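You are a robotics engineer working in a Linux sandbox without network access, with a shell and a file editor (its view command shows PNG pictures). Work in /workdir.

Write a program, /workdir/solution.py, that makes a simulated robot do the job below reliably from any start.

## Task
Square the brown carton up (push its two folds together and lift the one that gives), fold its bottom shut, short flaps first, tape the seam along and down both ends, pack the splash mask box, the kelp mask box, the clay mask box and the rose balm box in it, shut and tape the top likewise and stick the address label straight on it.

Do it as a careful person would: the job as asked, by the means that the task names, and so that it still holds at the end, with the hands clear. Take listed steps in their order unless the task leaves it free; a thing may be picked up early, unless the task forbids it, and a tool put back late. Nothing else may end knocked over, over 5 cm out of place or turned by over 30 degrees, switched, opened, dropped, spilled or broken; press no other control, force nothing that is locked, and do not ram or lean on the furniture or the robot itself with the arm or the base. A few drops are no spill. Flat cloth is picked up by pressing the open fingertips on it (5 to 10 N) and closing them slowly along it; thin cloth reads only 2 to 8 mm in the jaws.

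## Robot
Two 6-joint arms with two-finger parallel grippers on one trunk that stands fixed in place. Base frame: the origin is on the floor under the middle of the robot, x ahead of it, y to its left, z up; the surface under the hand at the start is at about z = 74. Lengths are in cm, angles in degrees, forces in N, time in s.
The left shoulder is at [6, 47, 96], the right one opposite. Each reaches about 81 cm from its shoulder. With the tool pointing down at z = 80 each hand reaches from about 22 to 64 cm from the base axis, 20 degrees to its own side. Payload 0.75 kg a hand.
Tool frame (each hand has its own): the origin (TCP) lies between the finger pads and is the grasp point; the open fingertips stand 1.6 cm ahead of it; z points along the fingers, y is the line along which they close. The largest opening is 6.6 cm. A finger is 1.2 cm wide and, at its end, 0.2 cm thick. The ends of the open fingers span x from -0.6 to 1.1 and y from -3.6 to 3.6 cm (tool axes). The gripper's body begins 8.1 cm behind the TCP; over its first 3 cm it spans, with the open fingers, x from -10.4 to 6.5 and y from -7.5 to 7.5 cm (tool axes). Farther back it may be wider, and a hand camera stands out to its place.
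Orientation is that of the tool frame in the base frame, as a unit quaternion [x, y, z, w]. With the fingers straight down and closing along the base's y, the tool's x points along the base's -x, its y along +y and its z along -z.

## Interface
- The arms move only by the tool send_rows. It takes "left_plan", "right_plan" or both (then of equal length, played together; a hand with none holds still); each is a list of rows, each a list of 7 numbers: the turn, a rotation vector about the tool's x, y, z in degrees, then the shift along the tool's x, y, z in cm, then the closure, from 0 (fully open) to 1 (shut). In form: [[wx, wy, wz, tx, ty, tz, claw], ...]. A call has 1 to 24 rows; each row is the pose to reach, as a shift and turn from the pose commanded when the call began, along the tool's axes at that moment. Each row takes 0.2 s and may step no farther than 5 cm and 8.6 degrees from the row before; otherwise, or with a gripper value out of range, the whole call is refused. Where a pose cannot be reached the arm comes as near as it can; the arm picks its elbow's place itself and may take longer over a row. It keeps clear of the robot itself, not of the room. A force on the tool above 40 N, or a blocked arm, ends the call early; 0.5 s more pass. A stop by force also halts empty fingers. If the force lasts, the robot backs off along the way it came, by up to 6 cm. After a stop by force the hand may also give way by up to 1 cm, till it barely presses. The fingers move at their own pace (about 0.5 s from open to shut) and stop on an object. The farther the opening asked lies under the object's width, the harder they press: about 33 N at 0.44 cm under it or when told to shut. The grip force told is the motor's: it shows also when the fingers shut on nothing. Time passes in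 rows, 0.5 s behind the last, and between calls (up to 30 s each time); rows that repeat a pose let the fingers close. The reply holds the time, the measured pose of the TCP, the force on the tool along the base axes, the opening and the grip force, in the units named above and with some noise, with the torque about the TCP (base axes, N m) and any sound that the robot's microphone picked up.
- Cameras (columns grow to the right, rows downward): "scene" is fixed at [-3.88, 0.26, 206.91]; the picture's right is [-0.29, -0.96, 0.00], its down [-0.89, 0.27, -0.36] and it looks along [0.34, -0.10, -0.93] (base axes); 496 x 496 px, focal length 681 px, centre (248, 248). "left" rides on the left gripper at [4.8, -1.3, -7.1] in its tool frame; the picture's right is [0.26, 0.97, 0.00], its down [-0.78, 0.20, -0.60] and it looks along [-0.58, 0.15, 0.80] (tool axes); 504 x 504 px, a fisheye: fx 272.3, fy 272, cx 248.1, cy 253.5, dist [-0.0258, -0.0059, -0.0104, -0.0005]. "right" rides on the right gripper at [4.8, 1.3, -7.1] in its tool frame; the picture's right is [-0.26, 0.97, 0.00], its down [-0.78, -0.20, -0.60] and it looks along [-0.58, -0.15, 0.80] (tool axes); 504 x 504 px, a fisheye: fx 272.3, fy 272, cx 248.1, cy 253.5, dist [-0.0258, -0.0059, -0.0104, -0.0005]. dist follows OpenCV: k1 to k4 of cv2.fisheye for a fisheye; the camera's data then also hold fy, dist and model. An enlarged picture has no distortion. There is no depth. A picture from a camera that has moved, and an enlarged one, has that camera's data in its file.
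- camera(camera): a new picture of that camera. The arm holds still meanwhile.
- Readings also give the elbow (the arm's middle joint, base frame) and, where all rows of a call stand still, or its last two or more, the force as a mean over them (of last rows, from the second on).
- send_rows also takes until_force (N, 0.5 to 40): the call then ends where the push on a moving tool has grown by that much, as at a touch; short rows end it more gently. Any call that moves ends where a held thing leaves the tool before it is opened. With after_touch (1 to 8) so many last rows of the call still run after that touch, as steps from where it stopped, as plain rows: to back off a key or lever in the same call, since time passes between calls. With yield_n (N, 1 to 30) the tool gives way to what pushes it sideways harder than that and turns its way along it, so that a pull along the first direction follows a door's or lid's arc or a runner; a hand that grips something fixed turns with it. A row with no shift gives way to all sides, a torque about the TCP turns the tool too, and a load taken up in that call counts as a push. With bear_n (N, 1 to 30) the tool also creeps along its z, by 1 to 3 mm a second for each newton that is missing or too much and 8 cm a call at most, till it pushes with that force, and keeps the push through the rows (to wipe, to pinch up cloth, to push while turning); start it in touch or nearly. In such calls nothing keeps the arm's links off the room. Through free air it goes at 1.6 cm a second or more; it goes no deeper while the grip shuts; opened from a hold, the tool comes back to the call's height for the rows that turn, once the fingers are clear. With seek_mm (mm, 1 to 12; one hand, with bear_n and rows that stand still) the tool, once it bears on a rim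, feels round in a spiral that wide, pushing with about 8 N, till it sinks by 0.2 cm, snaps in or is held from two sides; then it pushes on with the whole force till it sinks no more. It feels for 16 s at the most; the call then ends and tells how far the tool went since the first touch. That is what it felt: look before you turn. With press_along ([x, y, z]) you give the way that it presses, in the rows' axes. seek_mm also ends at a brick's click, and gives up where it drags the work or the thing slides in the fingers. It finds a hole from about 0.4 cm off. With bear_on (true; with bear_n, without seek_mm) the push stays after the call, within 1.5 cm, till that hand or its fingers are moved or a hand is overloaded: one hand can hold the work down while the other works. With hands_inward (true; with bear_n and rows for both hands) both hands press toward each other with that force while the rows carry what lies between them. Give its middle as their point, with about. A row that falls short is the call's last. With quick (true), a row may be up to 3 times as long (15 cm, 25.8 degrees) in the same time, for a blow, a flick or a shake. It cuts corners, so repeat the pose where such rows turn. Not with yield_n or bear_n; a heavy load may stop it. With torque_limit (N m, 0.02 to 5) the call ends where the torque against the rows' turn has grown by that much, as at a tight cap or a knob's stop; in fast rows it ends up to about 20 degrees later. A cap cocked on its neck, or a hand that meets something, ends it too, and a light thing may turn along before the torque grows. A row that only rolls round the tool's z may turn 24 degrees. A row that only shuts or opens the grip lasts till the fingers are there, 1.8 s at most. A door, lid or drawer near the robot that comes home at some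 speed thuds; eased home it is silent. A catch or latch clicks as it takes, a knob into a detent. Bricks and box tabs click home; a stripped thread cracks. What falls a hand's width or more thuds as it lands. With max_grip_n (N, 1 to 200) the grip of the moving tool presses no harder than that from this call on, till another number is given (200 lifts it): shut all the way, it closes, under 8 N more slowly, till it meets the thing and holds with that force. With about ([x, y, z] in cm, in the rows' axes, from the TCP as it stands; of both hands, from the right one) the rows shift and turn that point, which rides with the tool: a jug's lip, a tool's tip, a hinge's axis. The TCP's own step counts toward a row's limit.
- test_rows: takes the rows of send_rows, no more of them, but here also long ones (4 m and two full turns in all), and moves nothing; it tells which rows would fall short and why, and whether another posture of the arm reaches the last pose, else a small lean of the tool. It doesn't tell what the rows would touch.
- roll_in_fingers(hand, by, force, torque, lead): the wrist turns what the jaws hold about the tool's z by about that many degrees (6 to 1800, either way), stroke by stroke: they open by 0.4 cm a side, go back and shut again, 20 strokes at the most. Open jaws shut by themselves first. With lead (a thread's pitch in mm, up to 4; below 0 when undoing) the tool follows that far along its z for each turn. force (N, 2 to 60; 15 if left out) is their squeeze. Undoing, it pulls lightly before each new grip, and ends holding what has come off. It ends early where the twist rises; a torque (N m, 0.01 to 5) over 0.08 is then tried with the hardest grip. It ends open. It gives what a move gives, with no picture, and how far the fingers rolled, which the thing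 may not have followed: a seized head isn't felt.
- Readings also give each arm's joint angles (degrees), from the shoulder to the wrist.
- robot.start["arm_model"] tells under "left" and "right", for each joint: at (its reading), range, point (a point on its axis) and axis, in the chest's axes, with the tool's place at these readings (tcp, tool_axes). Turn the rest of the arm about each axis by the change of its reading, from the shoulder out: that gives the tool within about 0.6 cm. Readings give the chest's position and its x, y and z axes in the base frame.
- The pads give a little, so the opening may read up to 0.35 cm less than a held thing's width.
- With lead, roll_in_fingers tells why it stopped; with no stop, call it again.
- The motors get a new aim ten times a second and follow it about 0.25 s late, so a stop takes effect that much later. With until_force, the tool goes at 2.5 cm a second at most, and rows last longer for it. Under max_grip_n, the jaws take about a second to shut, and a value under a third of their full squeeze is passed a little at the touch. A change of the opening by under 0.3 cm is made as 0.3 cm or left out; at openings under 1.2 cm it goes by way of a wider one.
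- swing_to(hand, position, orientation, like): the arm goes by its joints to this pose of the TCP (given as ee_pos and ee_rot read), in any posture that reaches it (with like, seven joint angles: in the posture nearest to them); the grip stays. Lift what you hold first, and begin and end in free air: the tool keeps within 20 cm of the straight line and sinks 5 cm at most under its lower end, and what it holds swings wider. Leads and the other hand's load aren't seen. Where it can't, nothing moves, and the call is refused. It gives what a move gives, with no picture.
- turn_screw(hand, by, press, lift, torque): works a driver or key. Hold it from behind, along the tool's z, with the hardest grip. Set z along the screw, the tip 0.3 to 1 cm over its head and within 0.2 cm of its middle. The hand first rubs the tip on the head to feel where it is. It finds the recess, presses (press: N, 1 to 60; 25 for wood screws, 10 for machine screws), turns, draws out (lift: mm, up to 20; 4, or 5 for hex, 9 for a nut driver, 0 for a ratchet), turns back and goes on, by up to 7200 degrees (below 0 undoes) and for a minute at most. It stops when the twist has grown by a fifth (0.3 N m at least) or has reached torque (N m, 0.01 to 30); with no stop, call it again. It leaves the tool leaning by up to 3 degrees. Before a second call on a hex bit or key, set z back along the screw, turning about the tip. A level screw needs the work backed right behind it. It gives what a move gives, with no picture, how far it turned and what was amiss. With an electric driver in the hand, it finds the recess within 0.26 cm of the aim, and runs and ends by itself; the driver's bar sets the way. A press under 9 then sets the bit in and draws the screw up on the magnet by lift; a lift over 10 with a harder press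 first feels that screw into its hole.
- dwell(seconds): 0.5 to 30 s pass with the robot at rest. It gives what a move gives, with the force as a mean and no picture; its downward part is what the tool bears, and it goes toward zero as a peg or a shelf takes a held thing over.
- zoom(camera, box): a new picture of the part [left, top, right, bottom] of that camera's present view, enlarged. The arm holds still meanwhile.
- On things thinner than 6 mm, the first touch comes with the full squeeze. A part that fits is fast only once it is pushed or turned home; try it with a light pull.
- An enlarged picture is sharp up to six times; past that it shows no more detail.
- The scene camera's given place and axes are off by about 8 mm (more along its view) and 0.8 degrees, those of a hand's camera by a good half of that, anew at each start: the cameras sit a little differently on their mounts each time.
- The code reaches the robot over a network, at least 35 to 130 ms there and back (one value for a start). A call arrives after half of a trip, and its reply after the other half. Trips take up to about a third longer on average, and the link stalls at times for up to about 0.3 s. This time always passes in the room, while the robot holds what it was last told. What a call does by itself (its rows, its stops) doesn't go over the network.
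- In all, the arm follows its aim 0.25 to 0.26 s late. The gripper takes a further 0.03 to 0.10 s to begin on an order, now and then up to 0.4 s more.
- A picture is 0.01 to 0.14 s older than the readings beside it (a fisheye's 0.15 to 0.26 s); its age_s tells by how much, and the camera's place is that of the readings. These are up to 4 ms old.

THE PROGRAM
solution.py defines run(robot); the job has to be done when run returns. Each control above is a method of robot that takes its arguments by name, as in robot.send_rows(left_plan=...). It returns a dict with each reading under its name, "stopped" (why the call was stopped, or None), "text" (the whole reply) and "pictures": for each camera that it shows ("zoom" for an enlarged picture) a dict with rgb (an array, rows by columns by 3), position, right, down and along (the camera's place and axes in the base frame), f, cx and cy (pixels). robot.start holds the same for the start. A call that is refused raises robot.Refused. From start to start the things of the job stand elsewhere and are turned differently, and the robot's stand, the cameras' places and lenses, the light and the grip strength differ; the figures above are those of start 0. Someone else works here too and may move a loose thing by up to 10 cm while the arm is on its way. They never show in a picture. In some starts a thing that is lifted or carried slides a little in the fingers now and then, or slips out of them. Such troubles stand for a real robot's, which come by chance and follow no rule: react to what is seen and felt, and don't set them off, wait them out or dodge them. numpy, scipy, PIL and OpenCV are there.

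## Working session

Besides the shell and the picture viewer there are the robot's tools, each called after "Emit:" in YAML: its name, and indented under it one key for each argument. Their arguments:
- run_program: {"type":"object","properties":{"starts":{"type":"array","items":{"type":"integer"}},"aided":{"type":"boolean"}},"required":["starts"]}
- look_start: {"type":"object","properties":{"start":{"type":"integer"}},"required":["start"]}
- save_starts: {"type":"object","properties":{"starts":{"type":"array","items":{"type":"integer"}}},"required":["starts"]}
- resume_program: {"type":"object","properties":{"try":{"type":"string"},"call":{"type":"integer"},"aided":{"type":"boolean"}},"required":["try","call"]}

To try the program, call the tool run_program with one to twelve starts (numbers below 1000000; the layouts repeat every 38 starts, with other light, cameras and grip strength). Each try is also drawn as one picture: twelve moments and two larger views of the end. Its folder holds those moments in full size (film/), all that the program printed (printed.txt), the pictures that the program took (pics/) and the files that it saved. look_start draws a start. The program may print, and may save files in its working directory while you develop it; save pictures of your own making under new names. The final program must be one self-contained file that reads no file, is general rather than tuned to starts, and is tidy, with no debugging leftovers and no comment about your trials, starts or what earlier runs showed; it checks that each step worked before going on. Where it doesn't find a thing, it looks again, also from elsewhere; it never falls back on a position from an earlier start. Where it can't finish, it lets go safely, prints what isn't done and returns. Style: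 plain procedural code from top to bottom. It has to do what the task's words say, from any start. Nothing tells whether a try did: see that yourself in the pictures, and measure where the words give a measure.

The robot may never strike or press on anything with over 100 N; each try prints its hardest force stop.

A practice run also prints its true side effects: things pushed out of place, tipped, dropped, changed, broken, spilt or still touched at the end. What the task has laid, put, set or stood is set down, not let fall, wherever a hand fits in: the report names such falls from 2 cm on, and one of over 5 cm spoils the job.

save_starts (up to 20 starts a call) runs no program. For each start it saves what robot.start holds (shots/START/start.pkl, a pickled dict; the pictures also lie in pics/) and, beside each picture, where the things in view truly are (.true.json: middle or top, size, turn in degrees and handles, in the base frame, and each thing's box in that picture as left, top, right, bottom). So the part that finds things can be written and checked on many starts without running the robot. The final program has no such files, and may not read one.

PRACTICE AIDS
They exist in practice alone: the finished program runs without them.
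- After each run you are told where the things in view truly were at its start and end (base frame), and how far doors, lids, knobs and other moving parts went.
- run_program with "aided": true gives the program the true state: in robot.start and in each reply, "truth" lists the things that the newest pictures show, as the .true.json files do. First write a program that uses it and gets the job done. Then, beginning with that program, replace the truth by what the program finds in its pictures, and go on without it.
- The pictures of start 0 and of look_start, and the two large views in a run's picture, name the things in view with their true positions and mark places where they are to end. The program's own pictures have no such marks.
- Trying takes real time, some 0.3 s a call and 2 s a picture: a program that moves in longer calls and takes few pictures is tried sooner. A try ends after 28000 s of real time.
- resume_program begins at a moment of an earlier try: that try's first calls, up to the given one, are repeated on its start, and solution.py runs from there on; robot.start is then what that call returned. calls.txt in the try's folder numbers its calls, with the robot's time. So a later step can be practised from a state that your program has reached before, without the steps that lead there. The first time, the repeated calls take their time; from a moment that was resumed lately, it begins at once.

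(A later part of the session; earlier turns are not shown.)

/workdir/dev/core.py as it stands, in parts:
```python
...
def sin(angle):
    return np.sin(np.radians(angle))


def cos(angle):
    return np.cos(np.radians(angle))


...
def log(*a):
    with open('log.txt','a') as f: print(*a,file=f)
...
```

```bash
cd /workdir; for r in runs/130_start* runs/123_start*; do g=$(grep -A1 "^drooped" $r/log.txt | grep -v drooped | grep -v "^--" | awk '{printf "%s ", $1}' | cut -d' ' -f1); echo "$r grip $g"; grep -E "^-1[0-2]\.[0-9] (4\.[19]|1\.4|2\.4) " $r/log.txt | sed 's/  */ /g; s/\[ /[/g; s/ \]/]/g; s/mine \[[^]]*\] //; s/ [a-z]*$//' | paste - - | cut -c1-190; done 2>/dev/null | head -90
```

```text
runs/130_start114 grip 23.2
-12.4 4.1 80 r1 [-13. -0.3 2.5] L81 ax [-1. -0.] F [-5. 1. -5.] w 2.22	-12.3 1.4 80 r1 [-12.8 -0.8 -0.1] L80 ax [-2. -0.] F [-7. -0. -3.] w 2.24
-12.4 4.1 80 r1 [-12.8 0.1 3.4] L83 ax [1. 0.] F [-7. 0. -4.] w 2.22	-12.4 1.4 80 r1 [-12.8 -0.8 0.6] L81 ax [-1. 0.] F [-6. 1. -2.] w 2.24
-12.4 4.1 74 r1 [-12.6 -0.1 3.4] L77 ax [-0. 0.] F [-9. 3. -5.] w 2.22	-12.0 1.4 68 r2 [-12.6 -0.6 -0.5] L66 ax [-1. 1.] F [-7. 3. -6.] w 2.31 nap,
-12.4 4.1 74 r1 [-12.6 -0.1 3.2] L76 ax [-0. 0.] F [-7. 2. -5.] w 2.2	-11.8 1.4 68 r1 [-12.6 -0.4 -0.4] L65 ax [0. 1.] F [-8. 2. -5.] w 2.31
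-12.4 4.1 74 r0 [-12.8 -1.4 1.3] L70 ax [-6. -1.] F [-6. 2. -5.] w 2.24	-11.2 1.4 68 r0 [-13. -4.2 -1.7] L61 ax [-18. -3.] F [-6. 3. -5.] w 2.35
runs/130_start117 grip 21.7
-12.4 4.1 80 r1 [-12.2 0.5 3.4] L82 ax [0. 0.] F [-10. 3. -5.] w 2.21	-12.2 1.4 80 r1 [-12.1 0.1 0.3] L80 ax [0. 1.] F [-6. -2. -2.] w 2.24
runs/130_start135 grip 24.1
-12.4 4.1 80 r1 [-11.9 -0.3 3.1] L83 ax [-2. 1.] F [-7. 3. -5.] w 2.19	-11.5 1.4 80 r1 [-11.4 -0.3 0.7] L83 ax [-1. 1.] F [-4. -2. -3.] w 2.19
-12.4 4.1 80 r1 [-12.6 0.1 4.1] L84 ax [-1. 0.] F [-7. 3. -6.] w 2.18	-12.2 1.4 80 r2 [-12.6 -0.5 1.2] L82 ax [-2. -1.] F [-6. 0. -3.] w 2.21
runs/130_start137 grip 29.9
-12.4 4.1 80 r1 [-13.1 -0.2 4.1] L83 ax [1. -1.] F [-9. 4. -5.] w 2.18	-12.4 1.4 80 r2 [-13. -0.9 1.5] L82 ax [-1. -1.] F [-7. 1. -2.] w 2.2
runs/130_start138 grip 23.4
-12.4 4.1 80 r1 [-13.1 -3.3 2.2] L78 ax [-13. -5.] F [-8. 2. -6.] w 2.28	-11.5 1.4 80 r0 [-13.2 -5.3 -0.8] L75 ax [-21. -8.] F [-3. -1. -3.] w 2.35
-12.4 4.1 74 r1 [-12.7 -0.4 2.1] L72 ax [-1. -2.] F [-7. 2. -5.] w 2.23	-11.4 1.4 68 r1 [-13. -3. -1.4] L62 ax [-15. -8.] F [-7. 2. -5.] w 2.35
runs/130_start139 grip 30.7
-12.4 4.1 80 r1 [-13.2 -1. 2.5] L81 ax [-2. -0.] F [-11. 3. -5.] w 2.19	-12.3 1.4 80 r1 [-13.1 -1.5 0.1] L80 ax [-4. -1.] F [-6. -0. -2.] w 2.19
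-12.4 4.1 74 r1 [-13. -1.4 1.7] L72 ax [-3. -2.] F [-7. 3. -5.] w 2.22	-11.2 1.4 68 r1 [-13.1 -2.2 -1.3] L64 ax [-6. -3.] F [-8. 3. -5.] w 2.22
runs/130_start140 grip 26.2
-12.4 4.1 80 r1 [-12.9 -0.2 4.4] L86 ax [-0. -1.] F [-11. 4. -4.] w 2.18	-12.4 1.4 80 r1 [-12.9 -0.3 1.8] L85 ax [-1. -1.] F [-6. -2. -2.] w 2.18
-12.4 4.1 74 r1 [-9.9 -0.1 6.4] L85 ax [-2. -0.] F [-2. 3. -1.] w 2.17 ,	-11.2 1.4 68 r1 [-7.9 -0.2 6.5] L86 ax [-1. 1.] F [-3. 2. 2.] w 2.34
-12.4 4.1 74 r1 [-13.1 -0.6 3.1] L76 ax [-1. 0.] F [-8. 1. -6.] w 2.18	-11.9 1.4 68 r1 [-13.1 -1. -0.4] L67 ax [-1. 1.] F [-10. 3. -5.] w 2.26
runs/130_start141 grip 33.5
-12.4 4.1 80 r1 [-12.8 -0.2 4.2] L85 ax [-1. -1.] F [-10. 4. -5.] w 2.18	-12.1 1.4 80 r2 [-12.5 -0.8 1.5] L85 ax [-1. -0.] F [-7. -2. -1.] w 2.18
-12.4 4.1 74 r1 [-12.9 -0.5 3.] L77 ax [-1. 0.] F [-10. 3. -5.] w 2.18	-11.9 1.4 68 r2 [-12.9 -0.9 0.] L69 ax [-1. 1.] F [-10. 2. -4.] w 2.22 nap,
-12.4 4.1 74 r1 [-12.8 -0.9 2.9] L76 ax [-2. 0.] F [-9. 3. -5.] w 2.18	-11.6 1.4 68 r1 [-12.9 -1.8 -0.1] L68 ax [-4. 0.] F [-9. 3. -5.] w 2.22
runs/130_start143 grip 30.8
-12.4 4.1 80 r1 [-12.3 0.1 3.8] L84 ax [0. -0.] F [-10. 4. -5.] w 2.18	-12.0 1.4 80 r2 [-12.2 -0.4 1.1] L83 ax [-0. -0.] F [-8. 0. -1.] w 2.18
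-12.4 4.1 74 r1 [-12.2 -0.3 3.2] L78 ax [0. 1.] F [-8. 2. -5.] w 2.18	-11.9 1.4 68 r2 [-12.2 -0.7 0.] L70 ax [0. 1.] F [-10. 2. -5.] w 2.21 nap,
-12.4 4.1 74 r1 [-12.2 -0.3 3.2] L77 ax [-0. -0.] F [-8. 2. -5.] w 2.18	-11.7 1.4 68 r1 [-12.2 -0.8 0.2] L69 ax [-0. 1.] F [-9. 2. -4.] w 2.2
runs/130_start144 grip 32.7
-12.4 4.1 80 r1 [-12.5 -0.1 4.1] L84 ax [-1. -1.] F [-9. 4. -5.] w 2.16 ,	-12.0 1.4 80 r2 [-12.2 -0.5 1.6] L84 ax [-1. -1.] F [-6. -2. -2.] w 2.16
-12.4 4.1 74 r1 [-12.4 -0.1 4.3] L79 ax [-1. -1.] F [-10. 3. -5.] w 2.2	-12.0 1.4 68 r2 [-12.4 -0.6 0.9] L70 ax [-1. -0.] F [-9. 2. -6.] w 2.2
runs/130_start145 grip 33.4
-12.4 4.1 80 r1 [-12.6 -0.7 3.4] L83 ax [-2. 0.] F [-7. 2. -6.] w 2.18	-11.7 1.4 80 r1 [-12.5 -0.8 0.7] L81 ax [-1. 0.] F [-7. -0. -2.] w 2.18
-12.4 4.1 74 r1 [-12.6 -0.6 4.2] L80 ax [-0. 1.] F [-9. 3. -4.] w 2.18	-12.1 1.4 68 r1 [-12.6 -1.2 1.1] L72 ax [-1. 2.] F [-11. 3. -6.] w 2.21
-12.4 4.1 74 r1 [-12.5 -0.6 4.3] L80 ax [0. 1.] F [-10. 2. -4.] w 2.18	-12.1 1.4 68 r2 [-12.3 -1.2 1.1] L72 ax [-0. 1.] F [-10. 2. -4.] w 2.2
runs/130_start146 grip 19.8
-12.4 4.1 80 r1 [-12.3 -0.2 3.4] L82 ax [-1. -1.] F [-10. 3. -5.] w 2.21	-12.1 1.4 80 r1 [-12.4 -1.2 0.4] L80 ax [-5. -3.] F [-6. 1. -2.] w 2.27
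-12.4 4.1 74 r1 [-12.3 -0.2 2.9] L75 ax [-2. -0.] F [-8. 2. -6.] w 2.24	-11.8 1.4 68 r2 [-12.3 -0.6 -0.6] L65 ax [-2. 1.] F [-7. 2. -5.] w 2.35 nap,
-12.4 4.1 74 r1 [-12.2 -0.4 2.7] L75 ax [-2. 1.] F [-9. 3. -5.] w 2.24	-11.7 1.4 68 r2 [-12.2 -0.2 -0.8] L65 ax [-1. 1.] F [-8. 3. -6.] w 2.31 nap,
-12.4 4.1 74 r1 [-12.4 -1.8 1.] L71 ax [-9. -3.] F [-5. 2. -6.] w 2.3	-11.2 1.4 68 r0 [-12.6 -3.9 -2.1] L61 ax [-18. -4.] F [-7. 3. -6.] w 2.42
runs/123_start114 grip 
runs/123_start117 grip 21.9
-12.4 4.9 68 r0 [-12.4 -1.3 2.6] L64 ax [-9. -3.] F [-7. 4. -4.] w 2.35	-11.2 2.4 68 r0 [-12.5 -2.5 -0.7] L61 ax [-14. -5.] F [-5. 1. -2.] w 2.45
-12.4 4.9 68 r1 [-12.3 0.7 2.1] L63 ax [0. 0.] F [-6. 2. -6.] w 2.41	-11.2 2.4 68 r1 [-12.2 0.1 -0.8] L61 ax [-2. -1.] F [-5. -1. -3.] w 2.52
runs/123_start122 grip 32.5
-12.4 4.9 68 r1 [-12.7 0.1 4.8] L72 ax [1. -0.] F [-8. 2. -4.] w 2.19	-12.3 2.4 68 r1 [-12.5 -0.1 2.4] L72 ax [1. -0.] F [-6. 0. -2.] w 2.19
-12.4 4.9 68 r1 [-12.6 -0.1 4.4] L71 ax [0. 0.] F [-7. 1. -4.] w 2.19	-11.9 2.4 68 r2 [-12.7 -0.6 1.4] L69 ax [-0. -0.] F [-6. -1. -2.] w 2.21
runs/123_start125 grip 32.6
-12.4 4.9 68 r1 [-9.8 -0.2 6.9] L76 ax [-1. -1.] F [-3. 3. -3.] w 2.18	-12.4 4.9 68 r1 [-12.5 -0.4 5.] L72 ax [1. 0.] F [-9. 2. -5.] w 2.18
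-12.2 2.4 68 r1 [-12.5 -0.7 2.4] L71 ax [-0. 0.] F [-7. 0. -2.] w 2.21	-12.4 4.9 68 r1 [-12.6 -1.1 3.9] L69 ax [-2. 0.] F [-9. 3. -4.] w 2.21
-11.7 2.4 68 r1 [-12.7 -2.5 0.5] L65 ax [-9. -3.] F [-5. 0. -3.] w 2.27	
runs/123_start126 grip 32.9
-12.4 4.9 68 r1 [-12.7 -0.6 5.1] L71 ax [-1. 0.] F [-9. 4. -4.] w 2.21	-12.4 2.4 68 r1 [-12.8 -1.2 2.7] L71 ax [-3. -1.] F [-6. 0. -2.] w 2.21
-12.4 4.9 68 r1 [-12.6 -0.5 5.3] L71 ax [-2. -1.] F [-10. 3. -5.] w 2.19	-12.4 2.4 68 r1 [-12.6 -0.7 2.5] L70 ax [-1. -0.] F [-6. -1. -2.] w 2.21
runs/123_start128 grip 23.0
-12.4 4.9 68 r1 [-12.4 -1.4 3.2] L65 ax [-9. -2.] F [-5. 3. -5.] w 2.27	-11.3 2.4 68 r0 [-12.6 -2.5 0.3] L63 ax [-13. -4.] F [-6. -0. -1.] w 2.3
-12.4 4.9 68 r0 [-11.8 0.2 4.] L69 ax [-2. -1.] F [-8. 4. -4.] w 2.34	-11.5 2.4 68 r1 [-11.5 0. 1.9] L69 ax [-2. -2.] F [-8. 0. -2.] w 2.37
-12.4 4.9 68 r1 [-12.3 -2. 1.9] L62 ax [-12. -4.] F [-6. 4. -6.] w 2.37	-11.2 2.4 68 r0 [-12.5 -2.9 -0.8] L59 ax [-16. -5.] F [-5. 0. -4.] w 2.46
-12.4 4.9 68 r1 [-11.9 1.3 1.6] L62 ax [-1. -4.] F [-5. 3. -6.] w 2.5	-11.2 2.4 68 r1 [-12. 1. -0.9] L60 ax [-1. -4.] F [-7. -0. -2.] w 2.56 nap,
-12.4 4.9 68 r0 [-12.1 -1.3 2.7] L64 ax [-8. -3.] F [-8. 4. -6.] w 2.37	-11.2 2.4 68 r1 [-12.1 -2.3 -0.1] L61 ax [-13. -5.] F [-6. -0. -2.] w 2.46
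runs/123_start129 grip 32.2
-12.4 4.9 68 r1 [-12.8 -0.5 4.5] L71 ax [-1. 0.] F [-8. 3. -5.] w 2.2	-12.1 2.4 68 r1 [-12.8 -1. 2.] L70 ax [-2. -0.] F [-7. -1. -1.] w 2.2
-12.4 4.9 68 r1 [-12.7 -0.9 4.4] L72 ax [-1. 1.] F [-10. 3. -6.] w 2.2	-12.1 2.4 68 r1 [-12.7 -1.1 1.6] L70 ax [-2. 1.] F [-7. 0. -2.] w 2.2
runs/123_start130 grip 32.9
-12.4 4.9 68 r1 [-13.2 -0.6 4.6] L71 ax [-1. -1.] F [-9. 3. -4.] w 2.18	-11.9 2.4 68 r1 [-13.3 -0.7 2.2] L69 ax [-1. -1.] F [-7. -0. -2.] w 2.21
-12.4 4.9 68 r1 [-13.2 -0.5 4.9] L72 ax [-0. -1.] F [-10. 2. -5.] w 2.21	-12.1 2.4 68 r1 [-13.2 -0.8 2.2] L71 ax [-1. -1.] F [-8. 0. -3.] w 2.21
runs/123_start132 grip 31.5
-12.4 4.9 68 r1 [-12.8 -0.5 5.] L72 ax [-1. -0.] F [-7. 3. -4.] w 2.2	-11.8 2.4 68 r1 [-12.6 -0.9 2.4] L70 ax [-1. -1.] F [-8. 1. -3.] w 2.2
runs/123_start134 grip 30.9
-12.4 4.9 68 r1 [-12.6 -0.7 4.4] L71 ax [-2. 1.] F [-9. 2. -4.] w 2.2	-11.8 2.4 68 r1 [-12.7 -1.9 1.4] L69 ax [-6. 0.] F [-6. -1. -2.] w 2.23
-12.4 4.9 68 r0 [-12.9 -2.7 2.7] L65 ax [-11. -2.] F [-7. 2. -6.] w 2.23	-11.2 2.4 68 r0 [-13. -4.2 -0.] L63 ax [-17. -4.] F [-5. -1. -2.] w 2.26
-12.4 4.9 68 r1 [-12.5 0.3 2.8] L66 ax [1. 1.] F [-6. 3. -6.] w 2.26	-11.2 2.4 68 r1 [-12.5 0.4 0.7] L66 ax [2. 0.] F [-8. -1. -2.] w 2.26
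-12.4 4.9 68 r1 [-13. -0.5 3.9] L70 ax [-0. 1.] F [-9. 2. -6.] w 2.2	-12.0 2.4 68 r2 [-12.9 -0.8 1.1] L68 ax [-1. 1.] F [-7. -2. -2.] w 2.23
```

```bash
cd /workdir; for r in runs/130_start*; do echo "$r"; grep -E "^(12\.4 0\.7|1[12]\.[0-9] 4\.3|10\.0 8\.8|9\.0 6\.8|-2\.0 6\.8) |snap'" $r/log.txt | sed 's/  */ /g; s/\[ /[/g; s/ \]/]/g; s/mine \[[^]]*\] //; s/ [a-z]*$//; s/ax \[[^]]*\] //; s/ w [0-9.]*//; s/^ ! [0-9.]* .*snap.*/SNAP/' | awk '/^12.4 0.7/{printf "\n"} /^9.0 6.8|^-2.0|^10.0/{printf "%s ", $4; next} /SNAP/{printf "SNAP "; next} {printf "%s %s %s %s %s F%s| ", $1,$4,$5,$6,$7,$10}' ; echo; done 2>/dev/null | grep -v "^$" | cut -c1-170
```

```text
runs/130_start114
12.4 r0 [12.3 0.1 0.4] F[7.| 11.6 r1 [12.2 -0. 4.2] F[2.| r1 r0 r1 r4 SNAP 
12.4 r0 [12.4 0.2 0.2] F[6.| 11.5 r2 [12.4 0.2 4.] F[1.| r1 r0 r1 r4 SNAP 
12.4 r0 [12.6 0.1 0.6] F[4.| 11.9 r0 [12.5 -0. 4.2] F[4.| 
12.4 r1 [12.4 -0.1 0.3] F[6.| 11.2 r2 [12.4 -0.4 3.9] F[6.| r1 r1 r0 r3 SNAP 
12.4 r0 [12.7 0.1 0.7] F[5.| 12.0 r1 [12.6 0. 4.3] F[4.| r1 r1 r0 r2 SNAP 
12.4 r1 [12.6 -0. 0.6] F[5.| 11.5 r2 [12.7 -0.3 4.1] F[6.| r0 r1 r0 r4 SNAP 
runs/130_start117
12.4 r0 [12.8 0.7 0.5] F[5.| 11.7 r0 [12.9 0.3 4.1] F[1.| 
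12.4 r1 [13. 1. 0.3] F[4.| 11.2 r1 [12.9 0.2 3.9] F[3.| r0 r1 r1 r4 SNAP 
runs/130_start135
12.4 r0 [12.6 -0. 0.7] F[6.| 12.0 r1 [12.3 -0.4 4.6] F[2.| r0 r1 r0 r4 SNAP 
12.4 r0 [12.6 -0.2 1.5] F[7.| 12.1 r1 [12.6 -0.5 5.3] F[-0.| r0 r1 r0 r4 SNAP 
runs/130_start137
12.4 r0 [12.1 -0.4 1.2] F[6.| 12.0 r3 [11.9 -0.9 5.] F[2.| r1 r0 r0 r4 SNAP 
runs/130_start138
12.4 r0 [12.3 0.3 0.8] F[4.| 11.7 r0 [12.4 -0. 4.5] F[3.| 
12.4 r1 [12.2 0.5 0.8] F[5.| 11.2 r1 [12.1 -0.1 4.3] F[4.| r1 r1 r0 r4 SNAP 
12.4 r0 [12.5 0.3 1.3] F[4.| 11.7 r0 [12.4 -0.1 4.5] F[3.| 
12.4 r1 [12.4 0.4 1.3] F[6.| 11.2 r2 [12.4 -0.5 4.6] F[6.| r1 r0 r0 r4 SNAP 
runs/130_start139
12.4 r1 [12. -0.2 0.9] F[6.| 12.1 r0 [12. -0.1 4.6] F[2.| 
12.4 r0 [11.9 -0.5 0.5] F[6.| 11.5 r2 [12. -0.3 4.] F[3.| r0 r1 r0 r4 SNAP 
12.4 r1 [12.2 -0.5 1.] F[5.| 11.6 r2 [12.1 -0.4 4.3] F[6.| r1 r1 r0 r4 SNAP 
runs/130_start140
12.4 r1 [11.9 -0.4 0.5] F[6.| 11.7 r1 [11.9 -0.6 4.1] F[2.| r0 r1 r0 r4 SNAP 
12.4 r0 [12. -0.5 -0.1] F[5.| 11.5 r1 [12. -0.6 3.5] F[4.| r1 r1 r0 r4 SNAP 
12.4 r1 [12. -0.5 0.8] F[7.| 12.4 r1 [11.9 -0.8 4.3] F[4.| r1 r1 r0 r4 SNAP 
runs/130_start141
12.4 r0 [12.2 0.3 1.] F[6.| 12.0 r3 [12.2 0.1 4.9] F[3.| r1 r0 r0 r4 SNAP 
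12.4 r1 [12.2 0. 0.7] F[6.| 12.1 r0 [12.2 0.2 4.3] F[5.| 
12.4 r0 [12.2 0.1 0.9] F[7.| 11.9 r2 [12.1 -0.3 4.3] F[6.| r0 r1 r0 r4 SNAP 
12.4 r1 [12.2 -0. 1.] F[7.| 12.3 r2 [12.4 -0. 4.9] F[5.| r1 r1 r0 r4 SNAP 
runs/130_start143
12.4 r1 [12.8 0. 1.2] F[6.| 12.3 r2 [12.7 0. 4.8] F[4.| r1 r0 r0 r4 SNAP 
12.4 r1 [12.8 0.1 0.8] F[7.| 12.3 r2 [12.7 0.3 4.2] F[4.| r1 r1 r0 r4 SNAP 
12.4 r1 [13. -0. 1.3] F[7.| 12.4 r2 [12.8 -0.3 4.6] F[5.| r1 r1 r0 r4 SNAP 
runs/130_start144
12.4 r1 [12.6 -0. 1.3] F[7.| 12.2 r1 [12.5 -0.3 5.2] F[2.| r1 r0 r1 r4 SNAP 
12.4 r1 [12.8 0. 1.4] F[6.| 12.3 r2 [12.7 -0.3 4.8] F[5.| r0 r0 r0 r3 SNAP 
runs/130_start145
12.4 r1 [12.5 -0.4 1.3] F[8.| 12.4 r2 [12.3 -0.7 5.2] F[2.| r0 r1 r1 r4 SNAP 
12.4 r0 [12.6 -0.5 0.6] F[5.| 12.0 r1 [12.5 -0.9 4.3] F[5.| r0 r1 r0 r4 SNAP 
12.4 r1 [12.5 -0.6 0.9] F[6.| 12.2 r1 [12.6 -0.6 4.4] F[5.| r0 r1 r0 r4 SNAP 
runs/130_start146
12.4 r0 [12.8 0.4 0.9] F[5.| 11.9 r0 [12.8 0.3 4.9] F[2.| 
12.4 r1 [12.8 0.9 0.9] F[7.| 11.2 r2 [12.8 -0.1 4.3] F[3.| r0 r1 r0 r4 SNAP 
12.4 r0 [12.8 0.1 1.1] F[5.| 12.0 r0 [12.8 0.3 4.4] F[5.| 
12.4 r1 [12.7 0.4 1.] F[6.| 11.4 r2 [12.8 -0.3 4.3] F[5.| r1 r1 r0 r3 SNAP 
12.4 r0 [12.8 0.3 1.2] F[5.| 12.4 r0 [12.9 0.4 4.5] F[5.| 
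12.4 r1 [12.9 0.6 0.9] F[6.| 11.6 r2 [12.8 0.3 4.2] F[4.| r0 r1 r0 r4 SNAP 
12.4 r1 [12.9 0. 0.9] F[6.| 12.3 r0 [13.1 0.4 4.4] F[3.| 
12.4 r0 [12.8 0.1 0.7] F[6.| 11.3 r2 [13. -0.6 4.] F[4.| r0 r1 r0 r4 SNAP 
```

```bash
cd /workdir; for r in 114 140 141 143 145 146; do echo "$r"; grep -E "^heard|TROUBLE" runs/130_start$r/log.txt | sed 's/rip/r/g' | cut -c1-90; done; sed 's/  */ /g; s/\[ /[/g; s/ \]/]/g; s/rip/r/g' runs/130_start145/log.txt | grep -A40 "^== 8" | grep -E "^[-0-9]|snap" | head -12 | cut -c1-150
```

```text
114
heard 4 4 rsnap, rrrrrrrrrrrrsnap
TROUBLE the tape broke on its way 847.1
heard 4 4 rrrrrrrrrrrrrrsnap
heard 3 4 rrrrrrrrrr, rrrrsnap, rsnap
TROUBLE the tape broke on its way 1923.1
heard 2 3 rrrrsnap, rrrrrrsnap, rsnap
TROUBLE the tape broke on its way 2114.7
heard 4 3 rrrrrrrrrrrsnap
140
heard 4 4 rrrrrrrrr, rrrrrsnap
TROUBLE the tape gun caught on something 1757.5
heard 4 4 rrrrrrrrrrrrrrsnap, r, snap, rsnap
141
heard 4 4 rrrrrrrrrrrrrrrsnap
heard 4 4 rrrrrrrrrrrrrrsnap, rsnap
TROUBLE the tape broke on its way 1759.9
heard 4 4 rrrrrrrrrrr, rrrrsnap
143
heard 4 3 rrrrrrrrrrrrrrsnap
heard 4 4 rrrrrrrrrrrrrrrsnap, rsnap, r, snap
TROUBLE the tape broke on its way 1743.8
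heard 4 4 rrrrrrrrrrr, rrrrsnap, r, snap, r, snap, r, snap, rsnap, r, snap
145
heard 4 4 rrrrrrrrrrr, rrrrsnap
heard 4 4 rsnap, rrrrrrrrrrrsnap
TROUBLE the tape broke on its way 1809.3
heard 4 3 rrrrrrrrrrrrrsnap
146
heard 4 4 rrrrrrrrrrrrrrsnap
heard 3 4 rrrrrrrrrr, rrrrsnap, rsnap
TROUBLE the tape broke on its way 1639.4
heard 4 4 rrrrrrrrrr, rrrrsnap, rsnap
TROUBLE the tape broke on its way 1820.9
heard 4 4 rrrrrrrrrr, rrrsnap
0 span -0.2 [-0.67 -0.26 -0.41] [-0.21 0.19 0.3]
3 span -0.1 [-0.6 -0.43 0.06] [0.04 -0.04 -0.03]
32.7 t1704.1 r tip[41.66 -46.86 91.09] lag[-0.04 0.19 -0.25] r[-0.2 -0.4 -0.3] push[0. 0. 4.] F[0.1 0.6 -6.1] w2.18 q[-9. -9. 134. 30. 33. 126.] 
16.4 0.7 -5 r0 [16.5 -1. -0.2] L-3 ax [-1. 1.] mine [16.2 -0.4 -0.3] F [2. 4. -4.] w 2.18 
12.4 0.7 -5 r0 [12.6 -0.5 0.6] L-2 ax [-1. -0.] mine [12. 0.1 0.4] F [5. 3. -4.] w 2.18 
12.0 4.3 -5 r1 [12.5 -0.9 4.3] L-2 ax [2. -0.] mine [11.8 -0.1 4.1] F [5. -1. -6.] w 2.18 r
10.0 8.8 -5 r0 [10.6 -0.8 8.8] L-1 ax [0. 0.] mine [10. -0.1 8.7] F [2. 4. -3.] w 2.18 r
 ! 1752.8 {'heard': 'snap, r'}
9.0 6.8 -5 r1 [9.5 -0.6 6.9] L-1 ax [-3. 0.] mine [9. -0.1 6.7] F [2. 3. 2.] w 2.18 nap, r
9.0 6.8 -5 r0 [9.6 -0.7 6.9] L-1 ax [-1. 0.] mine [9. -0.1 6.7] F [3. 3. 2.] w 2.18 nap, r
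-2.0 6.8 -5 r4 [-2.1 -0.7 6.9] L-2 ax [-2. 0.] mine [-2.5 -0.1 6.7] F [2. 3. 3.] w 2.18 iprr
-11.3 6.8 44 r4 [-11.4 -0.7 6.7] L49 ax [1. 1.] mine [-11.5 0.1 6.1] F [1. -2. -4.] w 2.18 iprr
```

```bash
cd /workdir; for r in runs/130_start* ; do echo -n "${r#runs/130_start}: "; grep -E "^drooped|gun fit|^-1[0-2]\.[0-9] 1\.4 |^[0-9][0-9]\.[0-9] t" $r/log.txt | sed 's/  */ /g; s/\[ /[/g; s/ \]/]/g' | awk '/^drooped/{printf "\n   d%s ", $2; f=0; next} /gun fit/{if(!f){printf "fit %s %s %s %s %s %s ", $3,$4,$5,$6,$7,$8}; f=1; next} /^-1/{printf "=> y%s %s ax%s w%s", $6,$8,$10,$(NF-1); next} {printf "g%s ", $1}'; echo; done 2>/dev/null | cut -c1-170
```

```text
114: 
   d13 g23.2 fit [-0.29 5.69 0.29 0.23 0.07 0.33] => y-0.8 L80 ax[-2. w2.24
   d13 g24.0 fit [-0.75 6.23 -1.46 0.2 -0.01 0.47] => y-0.8 L81 ax[-1. w2.24
   d13 g24.3 fit [-0.61 5.15 -1.04 0.26 -0.01 0.46] => y-0.6 L66 ax[-1. wnap,
   d13 g23.9 fit [-0.49 6.87 0.19 0.28 0.03 0.52] => y-0.4 L65 ax[0. w2.31
   d14 g24.0 fit [0.16 3.05 1.63 0.34 -0. 0.25] => y-4.2 L61 ax[-18. w2.35
117: 
   d13 g21.7 fit [-1.6 6.42 1.8 0.46 0. 0.54] => y0.1 L80 ax[0. w2.24
135: 
   d14 g24.1 fit [0.71 6.52 -0.52 0.19 0.08 -0.08] => y-0.3 L83 ax[-1. w2.19
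   d14 g24.7 fit [0.61 3.86 -0.87 1.08 0.07 -0.14] => y-0.5 L82 ax[-2. w2.21
137: 
   d13 g29.9 fit [-1.1 6.35 -0.5 0.06 0.05 0.63] => y-0.9 L82 ax[-1. w2.2
138: 
   d29 g23.4 fit [-0.23 3.31 -1.54 0.28 -0.07 0.49] => y-5.3 L75 ax[-21. w2.35
   d29 g22.8 fit [-0.39 2.84 -0.4 0.31 0.07 0.59] => y-3. L62 ax[-15. w2.35
139: 
   d26 g30.7 fit [0.32 3.75 1. 0.36 0.02 0.84] => y-1.5 L80 ax[-4. w2.19
   d26 g30.8 fit [-0.86 2.24 2.34 0.55 0.02 0.83] => y-2.2 L64 ax[-6. w2.22
140: 
   d14 g26.2 fit [-1.29 4.29 -3.17 0.22 -0.1 0.24] => y-0.3 L85 ax[-1. w2.18
   d13 g26.4 fit [-1.66 -0.19 -4.93 -0.02 0.02 0.22] => y-0.2 L86 ax[-1. w2.34
   d13 g26.8 fit [0.04 5.23 1.03 0.31 0.07 0.17] => y-1. L67 ax[-1. w2.26
141: 
   d13 g33.5 fit [-0.7 7.26 -1.52 0.09 -0.08 0.49] => y-0.8 L85 ax[-1. w2.18
   d13 g32.8 fit [-0.81 6.3 -2.05 0.21 -0.03 0.46] => y-0.9 L69 ax[-1. wnap,
   d13 g32.7 fit [-0.41 3.4 1.59 0.41 -0.02 0.28] => y-1.8 L68 ax[-4. w2.22
143: 
   d13 g30.8 fit [-0.64 0.65 0.8 0.24 -0.05 0.46] => y-0.4 L83 ax[-0. w2.18
   d13 g30.4 fit [-0.35 2.02 -0.05 0.33 -0.13 0.53] => y-0.7 L70 ax[0. wnap,
   d14 g30.1 fit [0.72 3.49 1.77 0.41 -0.07 0.53] => y-0.8 L69 ax[-0. w2.2
144: 
   d13 g32.7 fit [-0.79 5.63 0.38 0.42 0.09 0.13] => y-0.5 L84 ax[-1. w2.16
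   d13 g32.2 fit [-1.06 6.41 -0.16 0.07 0.12 0.79] => y-0.6 L70 ax[-1. w2.2
145: 
   d12 g33.4 fit [-0.59 7.42 2.16 0.41 0.01 0.54] => y-0.8 L81 ax[-1. w2.18
   d13 g32.7 fit [0.6 6.63 -2.9 0.19 -0. 0.57] => y-1.2 L72 ax[-1. w2.21
   d12 g32.4 fit [0.93 3.03 -3.04 0.06 0.04 0.54] => y-1.2 L72 ax[-0. w2.2
146: 
   d25 g19.8 fit [2.23 4.75 -6.68 0.37 -0.08 0.42] => y-1.2 L80 ax[-5. w2.27
   d25 g20.0 fit [-0.64 5.07 1.25 0.42 0.06 0.68] => y-0.6 L65 ax[-2. wnap,
   d25 g20.0 fit [0.5 6.12 0.72 0.29 0.02 0.87] => y-0.2 L65 ax[-1. wnap,
   d25 g20.0 fit [-0.28 3.27 1.38 0.44 0.05 0.55] => y-3.9 L61 ax[-18. w2.42
```

```bash
cd /workdir; ls runs/130_start138/ runs/130_start138/film; cat dev/pics.py | head -30; cat /tmp/crop.py
```

```text
runs/130_start138/:
calls.txt
film
film.png
log.txt
pics
printed.txt
s0.pkl
s1.pkl
s2.pkl
s3.pkl
s4.pkl
s5.pkl
s6.pkl
s7.pkl
s8.pkl
s9.pkl
solution.py

runs/130_start138/film:
00_0s.png
01_602s.png
02_815s.png
03_1071s.png
04_1309s.png
05_1564s.png
06_1687s.png
07_1778s.png
08_1788s.png
09_1816s.png
10_1826s.png
11_1993s.png
# pics.py RUN t0 t1 [cols] [size] [cams]: montage of the pictures taken between two times
import sys,glob,cv2,numpy as np,re,json,os
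r='/workdir/runs/'+sys.argv[1];t0,t1=map(float,sys.argv[2:4]);cols=int(sys.argv[4]) if len(sys.argv)>4 else 3;size=int(sys.argv[5]) if len(sys.argv)>5 else 400;cams=sys.argv[6] if len(sys.argv)>6 else 'zlr'
calls=[l.split() for l in open(r+'/calls.txt')];fs=[]
files=sorted(glob.glob(r+'/pics/*.png'),key=lambda f:int(os.path.basename(f).split('_')[0]))
files=files[3:];T=[float(c[1]) for c in calls if c[3] in('camera','zoom')][-len(files):]
for f,t in zip(files,T):
    n,c=os.path.basename(f)[:-4].split('_')[:2]
    if t0<=t<=t1 and c[0] in cams: fs.append(f)
print([os.path.basename(f) for f in fs]);ims=[cv2.resize(cv2.imread(f),(size,size),interpolation=cv2.INTER_AREA) for f in fs][:24]
ims+=[np.zeros_like(ims[0])]*(-len(ims)%cols);cv2.imwrite('/workdir/view/a.png',np.vstack([np.hstack(ims[i:i+cols]) for i in range(0,len(ims),cols)]))
import sys,cv2,numpy as np,subprocess
# crop.py run:file:x0,y0,size ...
ims=[]
for a in sys.argv[1:]:
    r,f,b=a.split(':');x,y,s=map(int,b.split(','))
    ims.append(cv2.resize(cv2.imread(f'/workdir/runs/{r}/pics/{f}.png')[y:y+s,x:x+s],(480,480),interpolation=cv2.INTER_CUBIC))
ims+=[np.zeros_like(ims[0])]*(-len(ims)%4)
cv2.imwrite('/workdir/view/a.png',np.vstack([np.hstack(ims[i:i+4]) for i in range(0,len(ims),4)]))
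```

View /workdir/runs/130_start138/film/11_1993s.png

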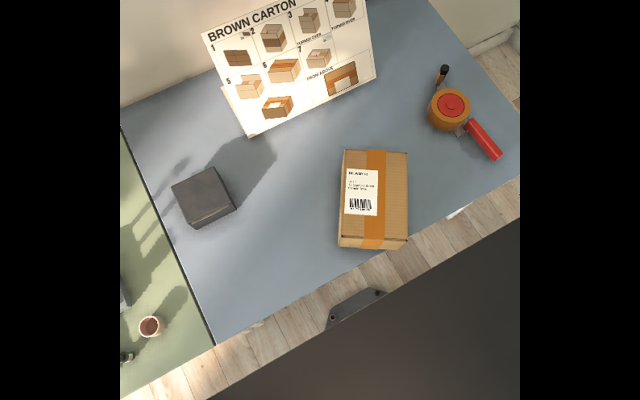

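```bash
cd /workdir; python3 dev/pics.py 130_start138 1870 2000 4 400 zlr
```

```text
['1294_zoom.png', '1295_left.png', '1296_right.png', '1303_zoom.png', '1304_left.png', '1315_zoom.png', '1345_zoom.png', '1346_left.png', '1347_right.png']
```

View /workdir/view/a.png

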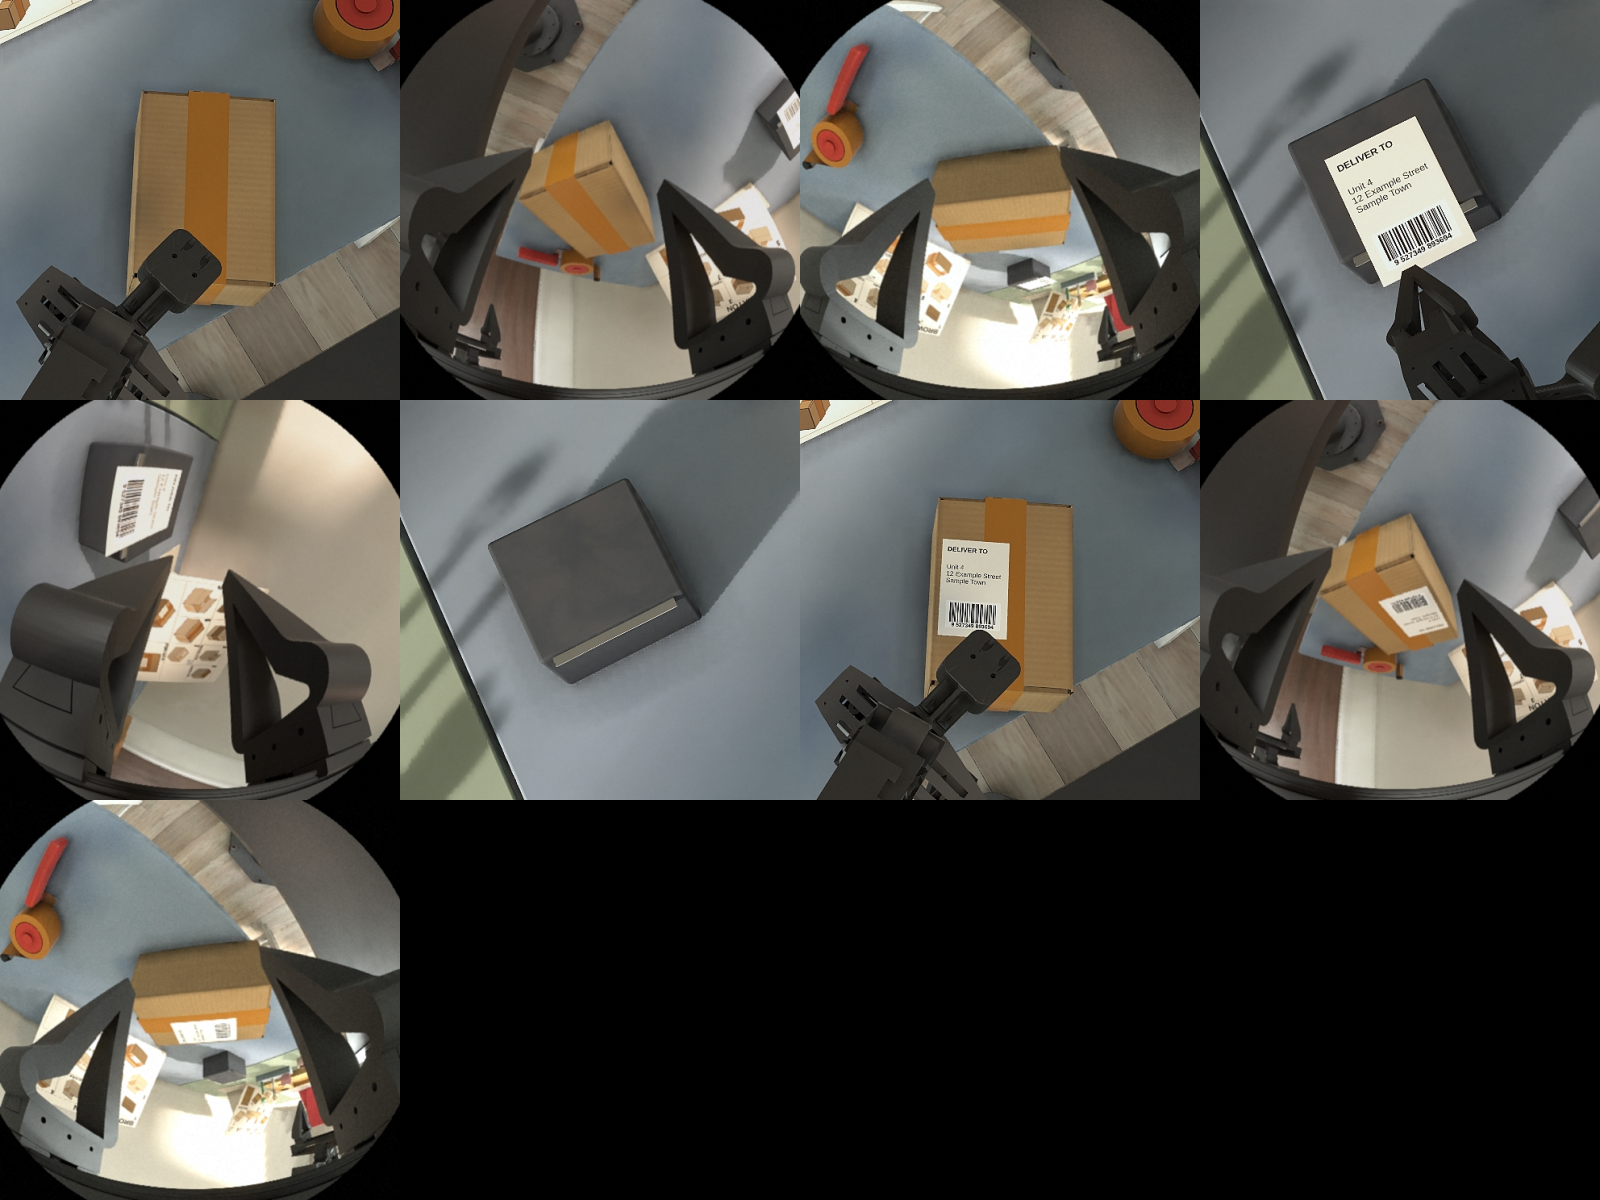

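```bash
cd /workdir; python3 /tmp/crop.py 130_start138:1295_left:140,130,180 130_start138:1346_left:140,130,180 130_start138:1294_zoom:140,270,230 130_start138:1345_zoom:160,290,210
```

```text
(no output)
```

View /workdir/view/a.png

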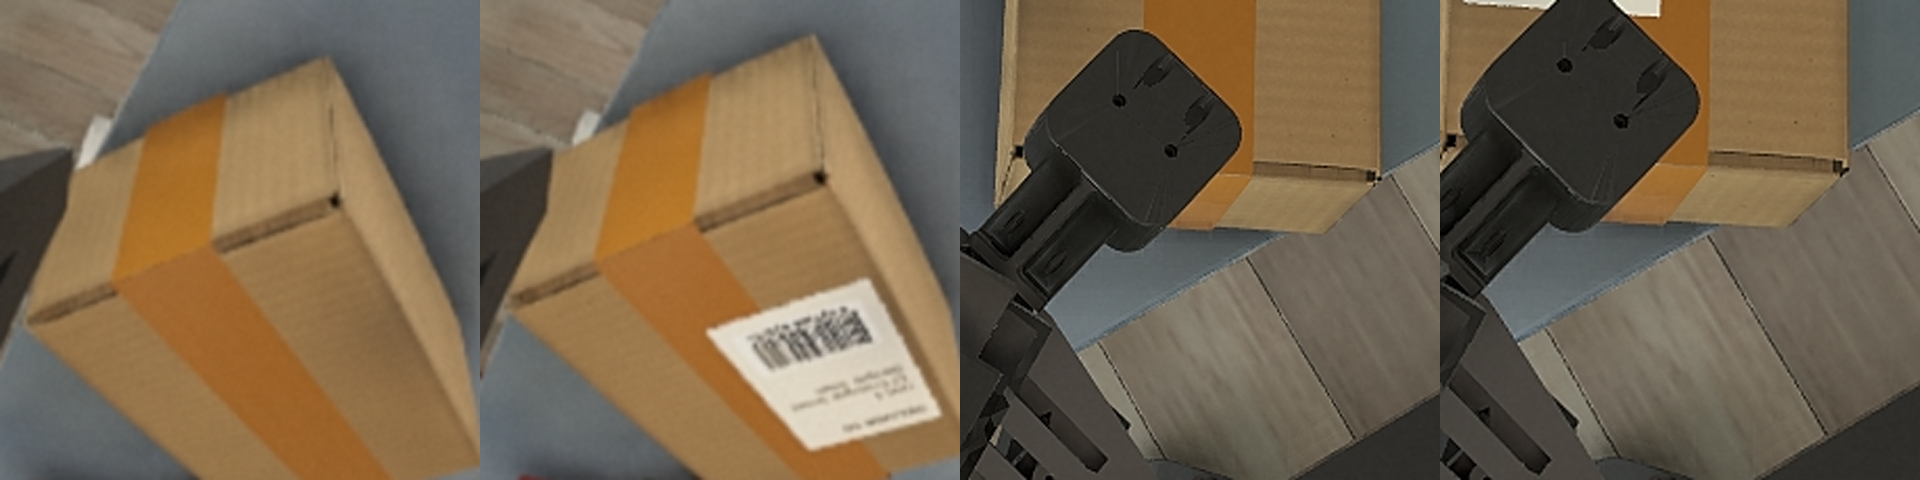

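```bash
cd /workdir; cp -r src dev/src_ctx18a; cat dev/off.py | head -40; grep -n "def hand_parts" -B14 -A16 src/b_vision.py src/c_fit.py | cut -d- -f3- | cut -c1-170; grep -h "^packed" runs/130_start*/log.txt | sed 's/  */ /g; s/\[ /[/g; s/ \]/]/g' | head -4
```

```text
# offline helpers
import sys,glob,pickle,time
exec(''.join(open(f).read() for f in sorted(glob.glob('/workdir/src/*.py'))))
np.set_printoptions(precision=2,suppress=True,linewidth=170)
def case(run):
    st=pickle.load(open(f'/workdir/runs/{run}/state.pkl','rb'));S.__dict__.update(st);S.table=TABLE;S.parts={};S.spot={}
    views,t=pickle.load(open(f'/workdir/runs/{run}/views.pkl','rb'))
    return [prepare(v) for v in views],t
def mont(ims,cols,path='/workdir/view/a.png',size=None):
    if size: ims=[cv2.resize(i,(size,int(size*i.shape[0]/i.shape[1])),interpolation=cv2.INTER_AREA) for i in ims]
    h=max(i.shape[0] for i in ims);w=max(i.shape[1] for i in ims);rows=-(-len(ims)//cols)
    out=np.zeros((rows*h,cols*w,3),np.uint8)
    for k,i in enumerate(ims):
        if i.ndim==2: i=np.dstack([i]*3)
        out[k//cols*h:k//cols*h+i.shape[0],k%cols*w:k%cols*w+i.shape[1]]=i
    cv2.imwrite(path,out[...,::-1])
def draw(view,parts,around=(),k=2,crop=True,col=(255,0,255)):
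    im=cv2.resize(view.rgb,None,fx=k,fy=k,interpolation=cv2.INTER_CUBIC);P=outline(parts)
    ok=facing(view,P,list(parts)+list(around))&in_sight(view,P[:,0],project(view,P[:,0]))
    a=project(view,P[:,0]-.5*P[:,1])*k-.5;b=project(view,P[:,0]+.5*P[:,1])*k-.5
    for p,q in zip(a[ok],b[ok]): cv2.line(im,tuple((p*8).astype(int)),tuple((q*8).astype(int)),col,1,cv2.LINE_AA,3)
    if crop and ok.any():
        lo=a[ok].min(0);hi=a[ok].max(0);c=(lo+hi)/2;h=(hi-lo).max()/2*1.15+8
        M=np.array([[1,0,h-c[0]],[0,1,h-c[1]]]);im=cv2.warpAffine(im,M.round(),(int(2*h),)*2)
    return im
RUNS=['068_start%d'%s for s in (9,12,17,19,36,20,29,24)];R70=['070_start%d'%s for s in (24,48,41,72)]
import json
def truth0(s):
    t={}
    for f in glob.glob(f'/workdir/shots/{s%38}/pics/000_*.true.json'): t.update({k['name']:k for k in json.load(open(f))['things']})
    return t
def state(path):
    S.__dict__.update(pickle.load(open(f'/workdir/runs/{path}.pkl','rb')));S.hold=getattr(S,'hold',{});S.packed=getattr(S,'packed',[])
def layout(s):
    L,S.near=pickle.load(open('/workdir/dev/layouts.pkl','rb'))[s];S.table=TABLE;S.shape=dict(SHAPES);S.spot={};S.parts={};S.packed=[];S.barred=set();S.hold={};S.stuck=[];S.load={h:[] for h in HANDS}
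    S.reply={'left_width':6.6,'right_width':6.6};S.zero={h:np.zeros(6) for h in HANDS}
    for n,x in L.items(): note(n,x)
    note_carton(L['carton'],'on its side',2,OPEN)
    points = cloud(others());S.span = points[:, 1].min(), points[:, 1].max() + 4
        t = -height / slope
        enter, leave = np.where(slope < 0, t, -np.inf).max(1), np.where(slope > 0, t, np.inf).min(1)
        hit = np.where((enter < leave) & (enter > 0), np.minimum(hit, enter), hit)
    return hit


FINGER = {s: solid(corners((-0.8, 1.3), (-0.2 * s, 0.5 * s), (1.8,))
                   + corners((-2.9, 2.9), (-0.2 * s, 3.6 * s), (-4,))
                   + corners((-3.2, 3.2), (-0.2 * s, 4.4 * s), (-8,))) for s in (1, -1)}
PALM = [block((-3.5, 3.5), (-7.5, 7.5), (-11, -7.6)), block((-10.4, -3), (-2.6, 2.6), (-13.5, -8)),
        block((-3.5, 3.5), (-3.5, 3.5), (-23, -11)), block((3.5, 6.5), (-3, 3), (-9.5, -7))]
LINK = block((-4.5, 4.5), (-4.5, 4.5), (-3, 33))


src/b_vision.py:55:def hand_parts(pose, opening):
    place, axes = pose
    return [(FINGER[s], place + axes[:, 1] * s * opening / 2, axes) for s in (1, -1)] \
        + [(shape, place, axes) for shape in PALM]


def links(hand, q):
    _, joint_axes, points = chain(hand, q)
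    return [(LINK, a, jaws(b - a, joint_axes[1])) for a, b in (points[1:3], points[2:4])]


def arm_parts(camera, reply):
    """The arms as that camera sees them."""
    parts = []
    for hand in HANDS:
        q = read_joints(hand, reply) + S.zero[hand]
        parts += hand_parts(forward(hand, q), reply[hand + '_width'])[:-1 if hand == camera else None]
packed splash mask box [0. 4.7 0.74 0. 20.] expected [38.83 1.93 -27.23] seen [38.49 1.35 -27.06] 0.78 [38.5, 1.4, 77.1]
packed kelp mask box [0. -3.4 0.74 0. -16.] expected [35.07 -5.45 -27.44] seen [35.36 -4.97 -26.98] 0.71 [35.4, -5.0, 76.5]
packed clay mask box [0. 3.95 5.44 90. 0.] expected [38.76 1.66 62.6] seen [38.44 1.56 62.01] 0.71 [38.5, 1.6, 81.7]
packed rose balm box [0. -2.85 4.34 90. 0.] expected [35.63 -4.38 62.53] seen [35.57 -4.7 63.7] 0.64 [35.6, -4.7, 79.9]
```

```bash
cd /workdir; python3 - <<'E'
import re,glob,numpy as np
for r in sorted(glob.glob('runs/130_start*')+glob.glob('runs/123_start*')):
    out=[]
    for l in open(r+'/log.txt'):
        if l.startswith('packed'):
            v=[np.array(s.replace(',',' ').split(),float) for s in re.findall(r'\[([^\]]*)\]',l)]
            slot,e,s=v[:3];yaw=np.radians(e[2]-slot[3]);Yc=np.array([-np.sin(yaw),np.cos(yaw)])
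            out.append('%s %5.2f %5.1f'%(l.split()[1][:4],-np.sign(slot[1])*(s[:2]-e[:2])@Yc,s[2]-e[2]))
    print(r[5:],' | '.join(out))
E
ls dev/src_ctx18a | head -2; grep -n "^def see_carton" -A32 src/f_carton.py
```

```text
123_start114 
123_start117 spla  0.62  -3.9 | kelp  0.41  -0.4 | clay -0.17   1.2
123_start122 spla -0.53  -0.2 | kelp  0.55   0.6 | clay -0.20   1.5 | rose  0.15   0.5
123_start125 spla -0.44  -1.5 | kelp -0.15   0.0 | clay -0.59   0.2 | rose  0.45   1.2
123_start126 spla  0.21  -0.7 | kelp  0.47   0.2 | clay -0.39   1.1 | rose -0.06   0.4
123_start128 spla -0.20  -0.5 | kelp  0.79   0.6 | clay -0.45   1.9 | rose -0.27  -0.8
123_start129 spla -0.13  -0.8 | kelp -0.19   0.2 | clay  0.20   0.6 | rose -0.34  -0.0
123_start130 spla  0.57  -1.7 | kelp  0.67   0.3 | clay  0.01   1.2 | rose  0.21  -1.0
123_start132 spla  0.27   0.8 | kelp  0.57   0.2 | clay -0.20  -0.0 | rose -0.27   0.0
123_start134 spla  0.24  -2.0 | kelp -0.06  -0.2 | clay  0.20   0.3 | rose -0.11   0.2
130_start114 spla  0.67   0.2 | kelp  0.56   0.5 | clay  0.24  -0.6 | rose -0.31   1.2
130_start117 spla  0.58  -2.1 | kelp  0.17   1.5 | clay  1.97   1.8
130_start135 
130_start137 spla -0.40   0.7 | kelp  0.44  -1.4 | clay -0.11   0.6 | rose -0.10   1.0
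130_start138 spla  0.81   0.5 | kelp -0.24  -0.9 | clay -0.28   0.1 | rose -0.34   0.3
130_start139 spla  0.81   0.4 | kelp  0.20   1.3 | clay -0.07   1.7 | rose  0.20   0.8
130_start140 spla -0.04  -1.9 | kelp  0.68   1.1 | clay -0.16  -0.1 | rose -0.34   0.1
130_start141 spla -0.42   0.4 | kelp  0.48  -0.1 | clay  0.07   0.3 | rose -0.04   1.9
130_start143 spla -0.33   0.0 | kelp  0.77  -0.6 | clay -0.40  -1.9 | rose -0.08  -1.3
130_start144 spla -0.28   0.7 | kelp  0.30  -0.4 | clay -0.19  -0.7 | rose -0.14  -0.7
130_start145 spla  0.32  -2.6 | kelp -0.14   0.1 | clay -0.16  -0.8 | rose -0.49   0.3
130_start146 spla  0.06   0.0 | kelp -0.07  -2.2 | clay  0.26   0.1 | rose  0.88   1.3
a_motion.py
b_vision.py
36:def see_carton(flaps=(), changes=(0, -12, 12)):
37-    """Measures the carton's place and corner and the angles of these upper flaps. If it isn't as
38-    expected it is sought nearby, with its corner changed by so much."""
39-    for radius in (12, 26):
40-        views, expected = watch(), np.r_[S.spot['carton'], S.corner, S.upper]
41-        results = [fit_carton(expected, flaps, views)]
42-        for corner in S.corner + vec(*changes):
43-            if max(support for _, support in results) < 0.47:
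44-                guesses = search(lambda y: carton_model(np.r_[y, corner, S.upper]), expected, radius,
45-                                 S.shape['carton'][2], views, 2)
46-                results += [fit_carton(np.r_[guess, corner, S.upper], flaps, views) for guess in guesses]
47-        x, support = max(results, key=lambda result: result[1])
48-        S.last_fit = x, support #dev
49-        if support > 0.34:
50-            note_carton(x, S.stance, x[3], x[4:])
51-            return views
52-    raise Failed('the carton does not look as it should')
53-
54-
55-def find_stance(*options):
56-    """Finds out in which of these stances, each near a spot, the carton has come to rest."""
57-    views, results = watch(), []
58-    for spot, stance in options:
59-        note_carton(spot, stance, 90, OPEN)
60-        results += [(*fit_carton(np.r_[guess, 90, OPEN], (), views), stance)
61-                    for guess in search(model_of('carton'), spot, 16, S.shape['carton'][2], views, 3)]
62-    x, _, stance = max(results, key=lambda result: result[1])
63-    log('stance', [(r[2], '%.2f' % r[1]) for r in results], x) #dev
64-    note_carton(x, stance, x[3], OPEN)
65-
66-
67-# ---------------------------------------------------------------- squaring the carton
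68-
```

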